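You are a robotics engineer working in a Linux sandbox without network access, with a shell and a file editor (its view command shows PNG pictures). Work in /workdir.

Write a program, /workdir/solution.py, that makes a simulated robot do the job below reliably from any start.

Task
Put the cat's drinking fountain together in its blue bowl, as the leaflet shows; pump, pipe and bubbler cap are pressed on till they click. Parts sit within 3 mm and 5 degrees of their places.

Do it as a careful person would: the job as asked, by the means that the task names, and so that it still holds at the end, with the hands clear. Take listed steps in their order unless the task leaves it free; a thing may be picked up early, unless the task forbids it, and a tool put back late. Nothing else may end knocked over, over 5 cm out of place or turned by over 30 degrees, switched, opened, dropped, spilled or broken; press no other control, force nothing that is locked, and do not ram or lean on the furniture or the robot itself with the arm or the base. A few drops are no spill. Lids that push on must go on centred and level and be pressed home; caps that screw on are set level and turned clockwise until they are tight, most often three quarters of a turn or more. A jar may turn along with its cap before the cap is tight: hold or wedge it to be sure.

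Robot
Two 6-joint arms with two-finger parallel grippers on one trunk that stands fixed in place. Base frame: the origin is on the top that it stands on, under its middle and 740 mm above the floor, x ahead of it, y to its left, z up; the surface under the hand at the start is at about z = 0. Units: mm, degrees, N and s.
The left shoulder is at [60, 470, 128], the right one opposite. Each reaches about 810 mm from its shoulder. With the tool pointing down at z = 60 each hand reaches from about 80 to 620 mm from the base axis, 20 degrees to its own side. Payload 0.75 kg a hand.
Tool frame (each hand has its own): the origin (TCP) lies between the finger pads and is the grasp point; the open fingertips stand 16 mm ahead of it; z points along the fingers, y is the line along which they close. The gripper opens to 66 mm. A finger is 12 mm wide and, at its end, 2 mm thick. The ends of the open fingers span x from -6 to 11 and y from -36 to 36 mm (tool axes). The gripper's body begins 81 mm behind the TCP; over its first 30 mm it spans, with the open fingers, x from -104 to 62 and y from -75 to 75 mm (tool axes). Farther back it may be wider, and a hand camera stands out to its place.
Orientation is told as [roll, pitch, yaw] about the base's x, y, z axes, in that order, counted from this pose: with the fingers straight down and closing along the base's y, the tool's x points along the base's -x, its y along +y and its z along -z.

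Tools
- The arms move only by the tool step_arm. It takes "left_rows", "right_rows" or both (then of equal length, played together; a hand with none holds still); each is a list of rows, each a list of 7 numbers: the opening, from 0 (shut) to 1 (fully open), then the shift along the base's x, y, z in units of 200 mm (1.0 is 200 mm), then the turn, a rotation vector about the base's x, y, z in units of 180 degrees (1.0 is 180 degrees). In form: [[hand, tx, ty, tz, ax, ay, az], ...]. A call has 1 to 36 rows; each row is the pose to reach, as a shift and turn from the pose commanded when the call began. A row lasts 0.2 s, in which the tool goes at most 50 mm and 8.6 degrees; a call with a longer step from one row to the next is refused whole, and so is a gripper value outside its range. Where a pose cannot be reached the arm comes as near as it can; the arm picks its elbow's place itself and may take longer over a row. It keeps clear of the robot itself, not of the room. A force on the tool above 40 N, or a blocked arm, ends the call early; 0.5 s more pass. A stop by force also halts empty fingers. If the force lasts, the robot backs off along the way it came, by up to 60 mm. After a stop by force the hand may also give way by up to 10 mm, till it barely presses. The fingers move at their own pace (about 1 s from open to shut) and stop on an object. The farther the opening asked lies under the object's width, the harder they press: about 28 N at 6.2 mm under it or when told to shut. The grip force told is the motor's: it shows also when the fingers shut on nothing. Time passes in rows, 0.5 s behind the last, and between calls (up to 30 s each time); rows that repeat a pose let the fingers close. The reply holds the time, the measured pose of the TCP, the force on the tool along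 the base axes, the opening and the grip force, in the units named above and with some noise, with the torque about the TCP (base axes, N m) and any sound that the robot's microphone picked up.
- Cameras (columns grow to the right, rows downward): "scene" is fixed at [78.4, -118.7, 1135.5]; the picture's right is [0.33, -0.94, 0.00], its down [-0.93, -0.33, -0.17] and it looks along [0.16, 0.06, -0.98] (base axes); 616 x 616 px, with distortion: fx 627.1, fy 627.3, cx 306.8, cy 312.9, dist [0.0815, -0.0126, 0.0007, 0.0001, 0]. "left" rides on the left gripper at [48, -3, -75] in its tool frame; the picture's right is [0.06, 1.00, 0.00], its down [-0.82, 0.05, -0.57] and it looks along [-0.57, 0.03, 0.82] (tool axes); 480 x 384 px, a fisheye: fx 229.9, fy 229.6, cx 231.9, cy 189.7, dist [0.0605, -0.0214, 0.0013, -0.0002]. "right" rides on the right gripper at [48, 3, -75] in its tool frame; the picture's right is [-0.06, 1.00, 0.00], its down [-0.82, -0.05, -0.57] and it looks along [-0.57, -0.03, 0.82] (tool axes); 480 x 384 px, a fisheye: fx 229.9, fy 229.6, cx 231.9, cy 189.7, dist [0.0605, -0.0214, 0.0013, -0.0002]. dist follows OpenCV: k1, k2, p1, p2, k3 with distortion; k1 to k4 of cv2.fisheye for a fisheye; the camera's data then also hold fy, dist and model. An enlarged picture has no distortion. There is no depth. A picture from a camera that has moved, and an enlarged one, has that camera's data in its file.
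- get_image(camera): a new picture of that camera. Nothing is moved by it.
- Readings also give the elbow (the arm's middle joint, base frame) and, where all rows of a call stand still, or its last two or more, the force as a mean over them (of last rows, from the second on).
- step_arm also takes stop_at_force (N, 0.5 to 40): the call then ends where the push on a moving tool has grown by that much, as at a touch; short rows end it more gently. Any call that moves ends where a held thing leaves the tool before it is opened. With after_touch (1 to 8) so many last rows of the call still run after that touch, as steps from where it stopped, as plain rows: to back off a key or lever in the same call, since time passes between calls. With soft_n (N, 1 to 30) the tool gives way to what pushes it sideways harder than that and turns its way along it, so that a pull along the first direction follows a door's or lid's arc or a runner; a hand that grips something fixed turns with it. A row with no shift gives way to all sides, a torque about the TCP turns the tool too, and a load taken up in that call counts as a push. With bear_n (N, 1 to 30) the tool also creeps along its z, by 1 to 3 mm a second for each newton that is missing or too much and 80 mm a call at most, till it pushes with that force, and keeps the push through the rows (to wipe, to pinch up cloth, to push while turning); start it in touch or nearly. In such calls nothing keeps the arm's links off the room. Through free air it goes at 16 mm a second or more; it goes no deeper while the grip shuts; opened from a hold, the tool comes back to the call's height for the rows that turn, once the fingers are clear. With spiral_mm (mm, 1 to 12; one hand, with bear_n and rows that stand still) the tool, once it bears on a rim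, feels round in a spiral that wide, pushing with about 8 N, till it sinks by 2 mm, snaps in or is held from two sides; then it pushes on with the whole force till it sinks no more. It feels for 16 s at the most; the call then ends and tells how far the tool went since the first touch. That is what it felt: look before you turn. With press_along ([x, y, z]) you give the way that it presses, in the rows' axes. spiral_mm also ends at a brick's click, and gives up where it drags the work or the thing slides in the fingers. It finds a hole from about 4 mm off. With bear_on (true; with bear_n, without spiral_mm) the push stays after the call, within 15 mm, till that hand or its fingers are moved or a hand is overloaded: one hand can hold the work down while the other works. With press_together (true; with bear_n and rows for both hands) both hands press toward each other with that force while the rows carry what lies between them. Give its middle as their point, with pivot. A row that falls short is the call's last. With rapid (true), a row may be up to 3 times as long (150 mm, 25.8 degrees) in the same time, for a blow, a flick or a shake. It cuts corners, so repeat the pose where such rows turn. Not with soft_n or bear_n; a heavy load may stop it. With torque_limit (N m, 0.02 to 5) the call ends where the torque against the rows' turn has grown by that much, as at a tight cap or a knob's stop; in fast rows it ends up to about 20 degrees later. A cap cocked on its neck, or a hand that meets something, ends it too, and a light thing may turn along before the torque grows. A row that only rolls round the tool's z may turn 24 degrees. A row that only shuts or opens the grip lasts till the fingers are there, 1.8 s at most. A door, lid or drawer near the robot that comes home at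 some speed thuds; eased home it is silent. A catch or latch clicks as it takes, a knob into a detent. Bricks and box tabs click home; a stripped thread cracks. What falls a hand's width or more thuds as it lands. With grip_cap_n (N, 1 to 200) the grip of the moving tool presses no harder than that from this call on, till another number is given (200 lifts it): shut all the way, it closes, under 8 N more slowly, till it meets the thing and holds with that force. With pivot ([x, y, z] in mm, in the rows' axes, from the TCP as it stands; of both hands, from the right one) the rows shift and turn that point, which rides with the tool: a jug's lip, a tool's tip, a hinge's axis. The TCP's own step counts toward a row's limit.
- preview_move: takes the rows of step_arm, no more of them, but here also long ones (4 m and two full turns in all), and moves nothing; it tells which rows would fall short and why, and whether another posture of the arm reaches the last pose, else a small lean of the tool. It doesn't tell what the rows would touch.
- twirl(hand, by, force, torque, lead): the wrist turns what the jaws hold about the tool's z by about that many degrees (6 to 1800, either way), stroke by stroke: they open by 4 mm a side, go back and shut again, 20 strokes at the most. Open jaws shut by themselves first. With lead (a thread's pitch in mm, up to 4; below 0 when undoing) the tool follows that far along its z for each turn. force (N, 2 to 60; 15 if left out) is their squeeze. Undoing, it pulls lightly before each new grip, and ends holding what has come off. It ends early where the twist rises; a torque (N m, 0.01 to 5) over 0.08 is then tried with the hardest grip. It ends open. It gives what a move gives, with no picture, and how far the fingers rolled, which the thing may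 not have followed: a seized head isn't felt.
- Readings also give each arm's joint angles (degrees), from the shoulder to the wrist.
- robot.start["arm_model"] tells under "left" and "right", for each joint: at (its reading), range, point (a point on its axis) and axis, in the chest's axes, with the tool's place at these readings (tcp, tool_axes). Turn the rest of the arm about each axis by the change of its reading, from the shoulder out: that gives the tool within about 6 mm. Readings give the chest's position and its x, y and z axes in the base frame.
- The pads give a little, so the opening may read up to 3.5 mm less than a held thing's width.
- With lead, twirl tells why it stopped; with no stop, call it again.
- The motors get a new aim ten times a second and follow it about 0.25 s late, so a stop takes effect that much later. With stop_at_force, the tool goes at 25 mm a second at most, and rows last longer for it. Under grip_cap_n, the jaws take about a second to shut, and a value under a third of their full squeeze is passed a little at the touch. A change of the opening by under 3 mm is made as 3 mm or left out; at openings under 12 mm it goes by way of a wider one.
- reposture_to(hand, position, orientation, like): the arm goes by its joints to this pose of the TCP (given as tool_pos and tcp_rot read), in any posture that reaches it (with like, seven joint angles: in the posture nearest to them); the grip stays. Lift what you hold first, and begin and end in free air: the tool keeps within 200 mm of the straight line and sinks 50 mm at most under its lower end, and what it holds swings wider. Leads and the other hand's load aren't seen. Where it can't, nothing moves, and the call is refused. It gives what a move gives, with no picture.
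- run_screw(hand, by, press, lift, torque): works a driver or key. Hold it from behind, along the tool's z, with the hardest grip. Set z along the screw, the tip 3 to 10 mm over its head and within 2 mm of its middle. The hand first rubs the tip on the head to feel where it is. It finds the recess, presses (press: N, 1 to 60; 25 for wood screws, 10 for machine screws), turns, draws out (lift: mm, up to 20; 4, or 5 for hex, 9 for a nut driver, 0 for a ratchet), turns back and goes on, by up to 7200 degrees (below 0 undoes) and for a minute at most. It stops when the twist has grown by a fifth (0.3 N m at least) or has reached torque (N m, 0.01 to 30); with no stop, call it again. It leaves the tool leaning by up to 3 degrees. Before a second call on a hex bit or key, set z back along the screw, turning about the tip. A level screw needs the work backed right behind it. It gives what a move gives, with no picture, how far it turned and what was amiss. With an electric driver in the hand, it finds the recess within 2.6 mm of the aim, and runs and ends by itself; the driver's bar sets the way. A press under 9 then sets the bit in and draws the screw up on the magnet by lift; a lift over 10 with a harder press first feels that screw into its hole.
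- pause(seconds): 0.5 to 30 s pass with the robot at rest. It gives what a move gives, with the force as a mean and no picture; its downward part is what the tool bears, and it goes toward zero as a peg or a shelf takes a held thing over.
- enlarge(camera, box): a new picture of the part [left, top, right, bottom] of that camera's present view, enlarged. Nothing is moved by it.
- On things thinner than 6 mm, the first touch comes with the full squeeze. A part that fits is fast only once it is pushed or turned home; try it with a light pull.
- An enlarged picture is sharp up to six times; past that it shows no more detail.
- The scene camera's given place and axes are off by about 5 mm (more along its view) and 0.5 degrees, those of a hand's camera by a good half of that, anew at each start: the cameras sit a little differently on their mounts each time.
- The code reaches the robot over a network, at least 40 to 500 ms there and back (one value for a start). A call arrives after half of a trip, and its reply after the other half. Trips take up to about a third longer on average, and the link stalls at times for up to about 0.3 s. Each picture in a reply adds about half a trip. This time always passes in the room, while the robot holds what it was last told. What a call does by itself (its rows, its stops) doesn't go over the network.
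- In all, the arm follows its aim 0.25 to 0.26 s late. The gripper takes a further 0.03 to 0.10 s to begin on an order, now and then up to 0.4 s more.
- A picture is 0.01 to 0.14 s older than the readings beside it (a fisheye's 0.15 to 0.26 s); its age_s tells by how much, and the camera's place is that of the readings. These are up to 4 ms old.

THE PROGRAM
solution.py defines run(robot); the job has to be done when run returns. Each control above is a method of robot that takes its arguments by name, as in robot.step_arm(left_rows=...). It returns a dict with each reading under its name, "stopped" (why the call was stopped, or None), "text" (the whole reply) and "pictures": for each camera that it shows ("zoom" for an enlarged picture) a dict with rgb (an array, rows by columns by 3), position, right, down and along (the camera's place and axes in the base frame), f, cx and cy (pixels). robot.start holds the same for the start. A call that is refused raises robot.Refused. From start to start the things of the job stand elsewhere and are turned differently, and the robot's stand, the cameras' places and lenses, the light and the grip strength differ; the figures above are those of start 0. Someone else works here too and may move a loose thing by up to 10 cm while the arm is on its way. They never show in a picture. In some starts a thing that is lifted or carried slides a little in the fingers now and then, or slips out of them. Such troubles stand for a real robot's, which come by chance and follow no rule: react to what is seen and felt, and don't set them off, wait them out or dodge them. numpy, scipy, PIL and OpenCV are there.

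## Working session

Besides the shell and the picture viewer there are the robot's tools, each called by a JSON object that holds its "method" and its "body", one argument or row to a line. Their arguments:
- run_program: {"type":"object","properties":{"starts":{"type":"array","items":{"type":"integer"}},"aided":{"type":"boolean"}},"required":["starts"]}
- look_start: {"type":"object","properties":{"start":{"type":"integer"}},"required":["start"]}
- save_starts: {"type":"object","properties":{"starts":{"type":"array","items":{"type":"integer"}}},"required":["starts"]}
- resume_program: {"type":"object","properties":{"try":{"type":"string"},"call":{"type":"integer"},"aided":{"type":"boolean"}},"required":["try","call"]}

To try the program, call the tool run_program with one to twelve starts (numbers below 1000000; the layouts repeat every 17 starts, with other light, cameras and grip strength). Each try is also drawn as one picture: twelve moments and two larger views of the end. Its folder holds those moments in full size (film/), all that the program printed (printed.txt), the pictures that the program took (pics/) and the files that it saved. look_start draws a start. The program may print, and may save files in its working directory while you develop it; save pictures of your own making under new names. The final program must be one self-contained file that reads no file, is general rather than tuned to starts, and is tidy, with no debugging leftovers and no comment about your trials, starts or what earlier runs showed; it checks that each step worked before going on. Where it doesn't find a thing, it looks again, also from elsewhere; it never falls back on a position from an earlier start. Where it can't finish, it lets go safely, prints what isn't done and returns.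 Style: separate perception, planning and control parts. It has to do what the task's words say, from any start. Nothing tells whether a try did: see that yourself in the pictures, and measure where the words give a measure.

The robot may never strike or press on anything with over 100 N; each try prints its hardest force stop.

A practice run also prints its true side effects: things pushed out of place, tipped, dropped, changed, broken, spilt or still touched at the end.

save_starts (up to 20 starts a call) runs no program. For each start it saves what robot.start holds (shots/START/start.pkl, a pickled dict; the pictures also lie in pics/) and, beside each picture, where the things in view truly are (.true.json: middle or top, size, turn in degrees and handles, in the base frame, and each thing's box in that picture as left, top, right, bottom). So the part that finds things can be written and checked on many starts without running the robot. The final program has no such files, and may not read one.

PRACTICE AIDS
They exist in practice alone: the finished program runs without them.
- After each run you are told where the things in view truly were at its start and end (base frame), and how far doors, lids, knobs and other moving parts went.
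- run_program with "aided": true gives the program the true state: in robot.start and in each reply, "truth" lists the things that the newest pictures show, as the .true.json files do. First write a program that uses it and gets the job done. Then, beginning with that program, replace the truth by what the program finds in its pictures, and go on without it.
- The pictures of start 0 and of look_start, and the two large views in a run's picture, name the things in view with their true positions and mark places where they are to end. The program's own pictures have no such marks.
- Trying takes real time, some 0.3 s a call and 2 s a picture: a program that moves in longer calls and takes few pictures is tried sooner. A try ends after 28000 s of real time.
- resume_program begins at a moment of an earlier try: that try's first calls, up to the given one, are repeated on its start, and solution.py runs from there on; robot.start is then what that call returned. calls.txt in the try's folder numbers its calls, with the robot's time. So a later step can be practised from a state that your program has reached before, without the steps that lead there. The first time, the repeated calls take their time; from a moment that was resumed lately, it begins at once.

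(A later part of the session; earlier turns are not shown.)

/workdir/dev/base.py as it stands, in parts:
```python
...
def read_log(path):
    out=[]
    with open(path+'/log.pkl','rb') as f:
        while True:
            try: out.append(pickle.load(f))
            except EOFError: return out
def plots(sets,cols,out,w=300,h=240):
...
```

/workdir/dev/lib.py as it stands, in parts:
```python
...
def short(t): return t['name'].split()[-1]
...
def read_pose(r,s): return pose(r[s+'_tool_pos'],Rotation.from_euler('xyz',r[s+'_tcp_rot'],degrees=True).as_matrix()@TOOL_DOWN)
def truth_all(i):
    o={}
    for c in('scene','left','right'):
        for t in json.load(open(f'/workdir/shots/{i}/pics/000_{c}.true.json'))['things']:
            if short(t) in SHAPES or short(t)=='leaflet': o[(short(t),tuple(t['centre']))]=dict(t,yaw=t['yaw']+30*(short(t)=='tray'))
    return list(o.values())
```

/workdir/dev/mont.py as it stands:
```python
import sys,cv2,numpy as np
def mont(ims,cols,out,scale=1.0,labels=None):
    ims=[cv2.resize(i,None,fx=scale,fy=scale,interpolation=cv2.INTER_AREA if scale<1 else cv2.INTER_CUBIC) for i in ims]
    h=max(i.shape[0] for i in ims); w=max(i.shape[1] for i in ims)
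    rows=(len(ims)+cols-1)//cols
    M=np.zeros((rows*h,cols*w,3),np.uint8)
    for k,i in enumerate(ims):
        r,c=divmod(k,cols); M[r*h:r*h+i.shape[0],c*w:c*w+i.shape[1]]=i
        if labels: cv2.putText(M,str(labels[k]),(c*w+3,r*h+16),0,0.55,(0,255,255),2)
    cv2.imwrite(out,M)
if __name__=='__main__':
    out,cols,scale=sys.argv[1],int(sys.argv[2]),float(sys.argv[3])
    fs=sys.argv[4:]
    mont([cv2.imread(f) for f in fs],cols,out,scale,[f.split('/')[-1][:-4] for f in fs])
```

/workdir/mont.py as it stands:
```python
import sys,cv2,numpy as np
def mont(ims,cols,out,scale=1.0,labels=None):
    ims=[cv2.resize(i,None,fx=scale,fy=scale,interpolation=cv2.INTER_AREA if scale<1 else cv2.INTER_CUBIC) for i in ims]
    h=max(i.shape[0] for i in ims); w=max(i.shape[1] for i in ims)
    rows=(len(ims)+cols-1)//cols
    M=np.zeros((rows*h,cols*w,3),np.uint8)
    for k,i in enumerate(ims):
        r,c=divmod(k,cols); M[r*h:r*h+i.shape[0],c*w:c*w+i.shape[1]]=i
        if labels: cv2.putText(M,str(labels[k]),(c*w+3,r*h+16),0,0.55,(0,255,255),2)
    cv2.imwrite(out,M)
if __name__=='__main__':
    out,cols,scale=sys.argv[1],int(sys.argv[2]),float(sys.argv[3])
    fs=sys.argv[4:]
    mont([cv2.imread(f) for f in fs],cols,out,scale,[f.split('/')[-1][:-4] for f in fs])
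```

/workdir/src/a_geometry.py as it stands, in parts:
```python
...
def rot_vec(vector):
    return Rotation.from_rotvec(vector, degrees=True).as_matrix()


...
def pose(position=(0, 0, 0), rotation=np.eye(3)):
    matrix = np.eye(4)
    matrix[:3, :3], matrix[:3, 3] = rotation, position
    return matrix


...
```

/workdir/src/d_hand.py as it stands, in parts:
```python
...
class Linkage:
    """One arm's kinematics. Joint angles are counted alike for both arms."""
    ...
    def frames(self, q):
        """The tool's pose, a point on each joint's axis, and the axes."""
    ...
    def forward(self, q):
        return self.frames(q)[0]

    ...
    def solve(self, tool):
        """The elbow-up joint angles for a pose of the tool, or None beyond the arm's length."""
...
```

```bash
cd /workdir; grep -v "^right\|^chest\|elbow\|allow a turn" runs/008_start0/printed.txt | cut -c1-420 | head -120; ls -la --time-style=full-iso runs/008_start0
```

```text
posture [-52.34  16.65  75.7    0.03  79.54  -2.32] [ 0.27 -1.57  0.27  0.34 -0.58  0.22]
0.2 [ 0.52 -0.07  0.33  0.04 -0.15  0.41]
0.4 [ 0.7  -0.13  0.49  0.31  0.15  0.53]
0.6 [ 0.83 -0.08  0.93  0.59  0.17  0.52]
0.8 [ 1.07 -0.11  1.11  0.76  0.73  0.63]
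1.0 [ 1.29 -0.11  1.15  0.77  0.87  1.34]
1.2 [ 1.51 -0.12  1.81  0.95  0.73  1.53]
1.4 [ 1.67 -0.08  1.95  1.14  0.84  1.56]
1.6 [ 1.81 -0.05  2.2   1.52  1.07  1.74]
1.8 [ 1.96 -0.06  2.7   1.81  1.07  1.84]
2.0 [2.13 0.39 2.79 2.1  1.53 1.98]
2.2 [2.38 0.5  3.11 2.18 1.3  2.21]
2.0 [2.51 0.57 3.04 2.08 1.8  2.27]
1.8 [2.55 0.56 3.02 1.98 1.52 2.32]
1.6 [2.34 0.56 2.4  1.88 1.64 2.23]
1.4 [2.17 0.59 2.35 1.49 1.27 2.11]
1.2 [1.94 0.56 2.26 1.29 1.29 2.02]
1.0 [1.71 0.55 2.24 1.21 0.72 1.88]
0.8 [1.61 0.54 1.88 0.82 0.69 1.75]
0.6 [1.19 0.54 1.53 0.85 0.55 1.43]
0.4 [1.17 0.36 1.12 0.6  0.54 1.05]
0.2 [0.92 0.09 0.96 0.25 0.06 0.86]
0.0 [ 0.81 -0.1   0.99 -0.03 -0.18  0.81]
-0.2 [ 0.53 -0.09  0.66 -0.09 -0.18  0.54]
-0.2 [ 0.53 -0.13  0.66 -0.09 -0.23  0.54]
0.3 [ 0.54 -0.24  0.82  0.2  -0.27  0.59]
0.8 [ 1.15 -0.21  1.09  0.52  0.34  1.04]
1.3 [ 1.58 -0.23  1.69  1.06  0.76  1.38]
1.8 [1.92 0.19 2.38 1.8  1.34 1.91]
2.3 [2.43 0.52 2.94 2.27 1.64 2.46]
2.3 [2.48 0.56 2.93 2.27 1.7  2.51]
0.8 [1.14 0.54 2.15 1.14 0.73 1.42]
-0.2 [ 0.47 -0.43  0.97 -0.19 -0.35  0.6 ]
-1.2 [-0.59 -1.12 -0.42 -1.1  -0.93 -0.45]
-2.2 [-1.67 -2.08 -1.51 -2.07 -1.98 -1.43]
posture [-33.01   1.73 109.83  -0.5   69.72  -2.84] [-0.22 -0.41 -0.28  0.5  -0.59 -0.39]
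0.2 [-0.06 -0.03  0.18  0.53 -0.03 -0.15]
0.4 [ 0.22 -0.02  0.28  0.52  0.07  0.04]
0.6 [ 0.5  -0.01  0.39  0.62  0.34  0.29]
0.8 [0.59 0.1  0.6  0.82 0.44 0.41]
1.0 [0.84 0.37 0.81 1.11 0.86 0.56]
1.2 [1.3  0.5  0.95 1.27 0.89 1.37]
1.4 [1.28 0.86 1.04 1.57 1.15 1.36]
1.6 [1.3  1.02 1.17 1.77 1.56 1.32]
1.8 [1.64 1.1  1.32 1.79 1.63 1.56]
2.0 [1.72 1.28 1.75 1.99 1.81 1.57]
2.2 [2.07 1.53 1.82 2.31 2.2  1.64]
2.0 [2.11 1.61 1.8  2.22 2.13 1.8 ]
1.8 [2.06 1.63 1.85 2.22 1.87 1.74]
1.6 [1.91 1.56 1.88 2.01 1.6  1.76]
1.4 [1.75 1.59 1.81 1.58 1.34 1.73]
1.2 [1.5  1.54 1.84 1.56 0.96 1.48]
1.0 [1.21 1.54 1.44 1.42 0.97 1.13]
0.8 [1.11 1.15 1.38 1.09 0.61 0.84]
0.6 [0.8  1.13 1.1  1.09 0.62 0.64]
0.4 [0.61 0.8  1.02 0.9  0.22 0.51]
0.2 [0.38 0.66 0.78 0.59 0.09 0.48]
0.0 [ 0.32  0.36  0.75  0.28 -0.19  0.23]
-0.2 [ 0.12  0.24  0.57 -0.02 -0.51  0.13]
-0.2 [ 0.1   0.16  0.51 -0.01 -0.46  0.1 ]
0.3 [ 0.12  0.11  0.53  0.41 -0.22  0.08]
0.8 [0.68 0.14 0.66 0.82 0.54 0.5 ]
1.3 [1.04 0.38 1.3  1.45 0.87 0.96]
1.8 [1.52 0.8  1.63 2.07 1.53 1.15]
2.3 [2.08 1.49 2.14 2.34 2.11 1.84]
2.3 [2.14 1.58 2.13 2.34 2.23 1.89]
0.8 [1.14 1.41 1.07 0.99 1.06 1.11]
-0.2 [ 0.06  0.24  0.32  0.08 -0.06  0.03]
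-1.2 [-1.23 -0.68 -0.6  -0.58 -1.27 -1.4 ]
-2.2 [-1.95 -1.78 -1.43 -1.97 -2.31 -2.06]
time_s: 85.2
left_tool_pos: [348.1, 280.5, 46.2]
left_tcp_rot: [-0.4, 0.2, -29.6]
left_ft_force: [0.3, -1.2, 1.3]
left_wrist_torque: [0.01, 0.07, 0.08]
left_finger_gap: 0.0
left_gripper_force: 21.0
left_joint angles: [33.1, 7.7, 0.0, 117.2, 0.4, 55.4, 3.2]
time_s: 87.8
left_tool_pos: [346.1, 282.3, 16.7]
left_tcp_rot: [-0.3, 0.8, -29.6]
left_ft_force: [-2.4, 0.7, -0.4]
left_wrist_torque: [-0.02, -0.07, 0.01]
left_finger_gap: 0.0
left_gripper_force: 20.9
left_joint angles: [33.1, 11.2, 0.0, 119.3, 0.4, 50.4, 3.1]
stopped in row 5 (left hand): the force on the tool changed by as much as was asked; the commanded pose now lies on the row's line, as far along as the tool got
[[346.1, 282.4, 16.7], [-1.0, 0.5, 1.2], [-0.91, 0.5, 0.47], 20.7]
[[343.2, 284.5, 29.3], [0.2, -0.4, -3.3], 20.2]
time_s: 93.3
left_tool_pos: [348.5, 281.1, 16.3]
left_tcp_rot: [-0.3, -0.1, -29.6]
left_ft_force: [-2.6, 0.0, 12.1]
left_mean force: [-3.05, 1.06, 11.58]
left_wrist_torque: [0.03, 0.0, 0.06]
left_finger_gap: 0.0
left_gripper_force: 20.6
left_joint angles: [33.0, 11.1, 0.0, 119.4, 0.4, 49.5, 3.1]
[[348.5, 281.1, 16.4], [-3.7, 0.7, 11.7], [-2.73, 0.83, 12.04], 20.3]
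[[342.6, 285.0, 23.5], [-1.1, 0.3, -2.7], 20.5]
time_s: 114.5
left_tool_pos: [347.8, 281.2, 16.5]
left_tcp_rot: [-0.4, -0.6, -30.8]
left_ft_force: [-3.0, -1.0, 8.5]
left_mean force: [-1.65, 0.2, 9.22]
left_wrist_torque: [-0.12, -0.05, 0.1]
left_finger_gap: 0.0
left_gripper_force: 20.3
left_joint angles: [33.0, 10.8, 0.0, 119.9, 0.5, 48.8, 1.8]
the left tool went since the first touch: [-0.4, 0.0, 0.0]
[[341.7, 286.8, 23.6], [-0.4, 0.1, -4.0], 20.0]
{'stopped': None, 'text': "left hand would fall short: row 1 (row 1: the arm would meet the robot's body; short by 67.0 mm and 0.0 degrees; no clear posture reaches the last pose from here)", 'left hand would fall short': "row 1 (row 1: the arm would meet the robot's body; short by 67.0 mm and 0.0 degrees; no clear posture reaches the last pose from here)", 'truth': [{'name': 'fountain bowl', 'centre': [309.0, -8.0, 
total 3696
drwxr-xr-x  4 agent agent    4096 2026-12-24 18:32:54.056174645 +0000 .
drwxr-xr-x 12 agent agent    4096 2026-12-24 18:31:17.192178995 +0000 ..
-rw-r--r--  1 agent agent    1512 1970-01-01 00:00:00.000000000 +0000 calls.txt
drwxr-xr-x  2 agent agent    4096 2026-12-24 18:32:54.044174645 +0000 film
-rw-r--r--  1 agent agent 1195929 1970-01-01 00:00:00.000000000 +0000 film.png
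-rw-r--r--  1 agent agent 2551781 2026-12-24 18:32:44.924445503 +0000 log.pkl
drwxr-xr-x  2 agent agent    4096 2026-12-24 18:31:17.571686899 +0000 pics
-rw-r--r--  1 agent agent    8629 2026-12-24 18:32:44.924445503 +0000 printed.txt
-rw-r--r--  1 agent agent    2093 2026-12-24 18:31:17.198202640 +0000 solution.py
```

```bash
cd /workdir/dev; cat > fr3.py <<'E'
from lib import *
DATA=[]
for run,side in (('006_start0','left'),('006_start0','right'),('006_start16','left'),('008_start0','left')):
    L=read_log('../runs/'+run); lk=Linkage(L[0][2]['arm_model'][side],np.array([0,0,128.]))
    ST=[(np.array(k[side+'_rows'][-1]),r) for n,k,r in L[1:] if n=='step_arm' and side+'_rows' in k]
    if '008' in run: ST=ST[:71]
    Q=np.array([lk.solve(read_pose(r,side)) for w,r in ST]); q0=lk.solve(read_pose(L[0][2],side))
    DATA.append((lk,ST,Q,q0))
def lever(lk,q):
    T,P,A=lk.frames(q); pts=[(P[2],2),(P[3],3),(T[:3,3]-T[:3,2]*100,6)]
    return np.array([[A[j]@np.cross(p-P[j],-UP)/1000*(j<n) for p,n in pts] for j in range(6)])
G=[np.array([lever(lk,q) for q in Q]) for lk,ST,Q,q0 in DATA]
def ys(x):
    out=[]
    for i,(lk,ST,Q,q0) in enumerate(DATA):
        T=lk.forward(q0+x[6*i:6*i+6]); p,R=T[:3,3],T[:3,:3]; o=[]
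        for (w,r),q in zip(ST,Q):
            p=p+w[1:4]*200; R=rot_vec(w[4:]*180)@R; qc=lk.solve(pose(p,R)); o.append(np.full(6,np.nan) if qc is None else qc-q)
        out.append(np.array(o))
    return out
def res(x,show=False):
    Y=ys(x); k,d,b=x[24:30],x[30:36],x[36:42]; m=np.r_[x[42:44],1]; out=[]; S=[]
    for y,g,(lk,ST,Q,q0) in zip(Y,G,DATA):
        dq=np.diff(np.vstack([q0,Q]),axis=0); tau=g@m
        r=y+k*tau-np.sign(dq)*(d+b*np.abs(tau)); ok=(np.abs(dq)>0.18)&np.isfinite(r); out.append(np.where(ok,r,0).ravel())
        if show:
            print([ '%.2f'%np.sqrt((r[ok[:,j],j]**2).mean()) for j in range(6)], 'band ratio',['%.2f'%np.median(((y+k*tau)*np.sign(dq)/(d+b*np.abs(tau)))[ok[:,j],j]) for j in range(6)])
            S+=[(f'J{j+1} y vs tau',tau[ok[:,j],j] if j in(1,2,3,4) else dq[ok[:,j],j].clip(-4,4),y[ok[:,j],j]) for j in range(6)]
    if show: plots(S,6,'../tmp/a.png',w=250,h=200)
    return np.r_[np.concatenate(out),x[24:]*0.01]
x=np.r_[np.tile([0,-.7,-.5,0,0,0],4),np.ones(6),np.ones(6)*.3,np.zeros(6),1,1]
x=least_squares(res,x,loss='soft_l1',f_scale=0.15).x
print(x[:24].reshape(4,6)); print('k',x[24:30],'d',x[30:36],'b',x[36:42],'m',x[42:]); res(x,True)
E
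OMP_NUM_THREADS=1 python fr3.py
```

```text
[[ 0.01 -0.03 -2.57  0.03  1.14  0.01]
 [ 0.07 -0.59 -0.51 -0.08 -0.04  0.04]
 [-0.02 -0.87 -0.32 -0.01 -0.03  0.05]
 [ 0.02 -1.15 -0.4  -0.    0.   -0.01]]
k [ 0.    1.68  1.54  4.41  3.28 -0.  ] d [ 0.21  0.09 -0.08  0.09  0.07  0.33] b [0.   0.93 1.39 2.18 2.58 0.  ] m [0.39 0.26]
['0.15', '0.37', '0.58', '0.14', '0.28', '0.19'] band ratio ['0.83', '1.00', '0.95', '0.99', '1.06', '1.06']
['0.16', '0.30', '0.44', '0.17', '0.23', '0.32'] band ratio ['0.96', '0.94', '1.15', '1.07', '0.79', '1.21']
['0.12', '0.22', '0.35', '0.10', '0.19', '0.15'] band ratio ['1.35', '0.98', '1.22', '1.01', '1.18', '1.10']
['0.11', '0.16', '0.26', '0.12', '0.20', '0.18'] band ratio ['0.90', '1.06', '0.78', '0.92', '0.88', '0.87']
```

View /workdir/tmp/a.png

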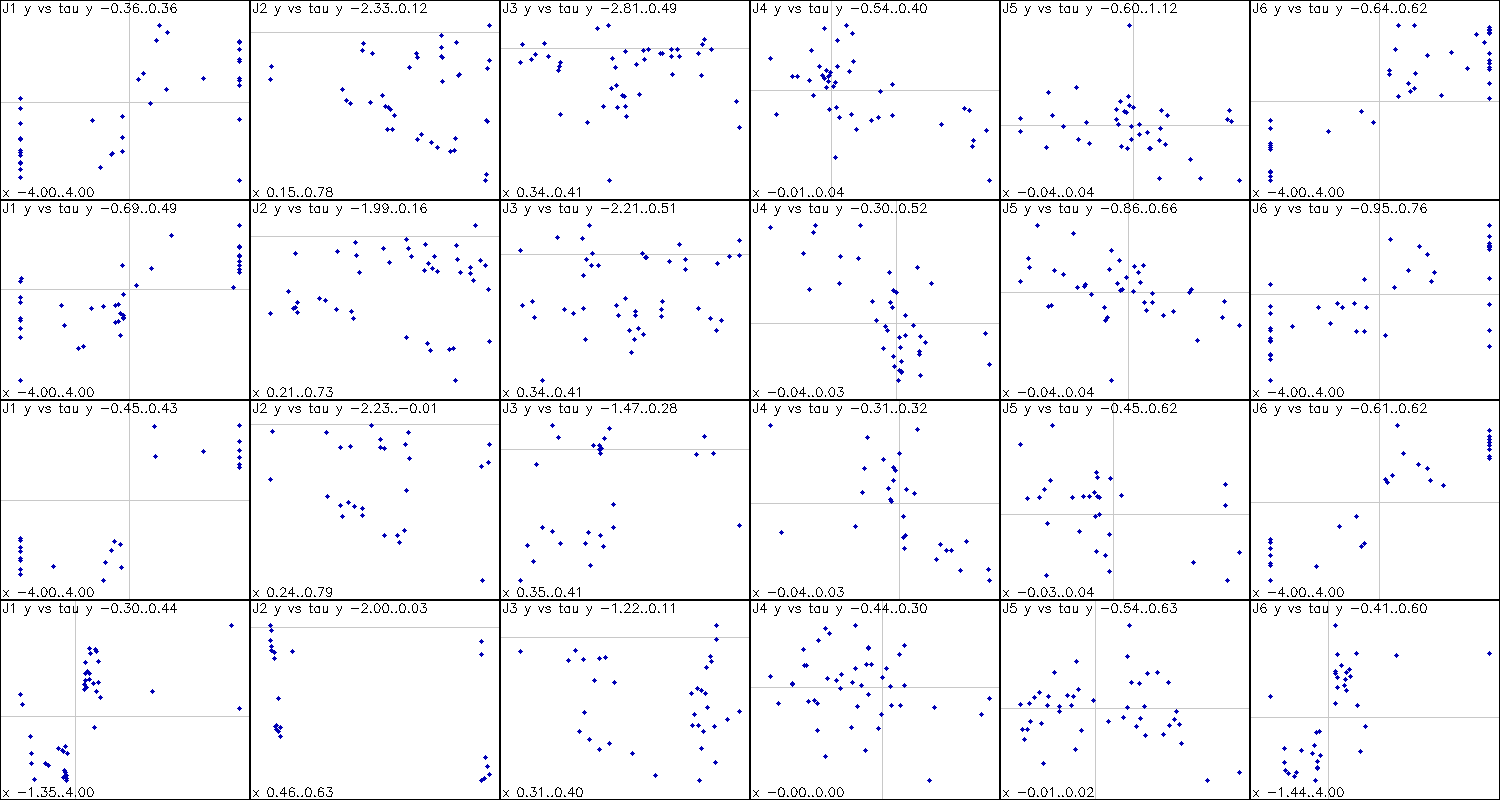

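```bash
cd /workdir/dev; python - <<'E'
from lib import *
print([(t['size'],t['yaw'],t['centre'][:2]) for i in range(17) for t in truth_all(i) if short(t)=='leaflet'])
L=read_log('../runs/006_start0')
ims=[r['pictures']['zoom']['rgb'][...,::-1] for n,k,r in L if n=='enlarge' and k['camera']=='scene']
ims=[cv2.resize(i,(400,400),interpolation=cv2.INTER_AREA) for i in ims]
S=[cv2.resize(cv2.imread(f'../shots/{i}/pics/000_scene.png'),(400,400),interpolation=cv2.INTER_AREA) for i in (1,2,4,5,8,9)]
mont(ims[:6]+S,4,'../tmp/a.png')
E
```

```text
[([420.0, 193.0, 265.0], -88.0, [618.0, 4.0]), ([420.0, 193.0, 265.0], -97.0, [617.0, 4.0]), ([420.0, 193.0, 265.0], -87.0, [623.0, -2.0]), ([420.0, 193.0, 265.0], -95.0, [604.0, 174.0]), ([420.0, 193.0, 265.0], -91.0, [573.0, 100.0]), ([420.0, 193.0, 265.0], -88.0, [622.0, 20.0]), ([420.0, 193.0, 265.0], -84.0, [613.0, 112.0]), ([420.0, 193.0, 265.0], -92.0, [614.0, -40.0]), ([420.0, 193.0, 265.0], -100.0, [597.0, 64.0]), ([420.0, 193.0, 265.0], -89.0, [543.0, 18.0]), ([420.0, 193.0, 265.0], -92.0, [553.0, 72.0]), ([420.0, 193.0, 265.0], -92.0, [572.0, -71.0]), ([420.0, 193.0, 265.0], -91.0, [595.0, 29.0]), ([420.0, 193.0, 265.0], -89.0, [572.0, 165.0]), ([420.0, 193.0, 265.0], -104.0, [624.0, 74.0]), ([420.0, 193.0, 265.0], -91.0, [574.0, 52.0])]
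```

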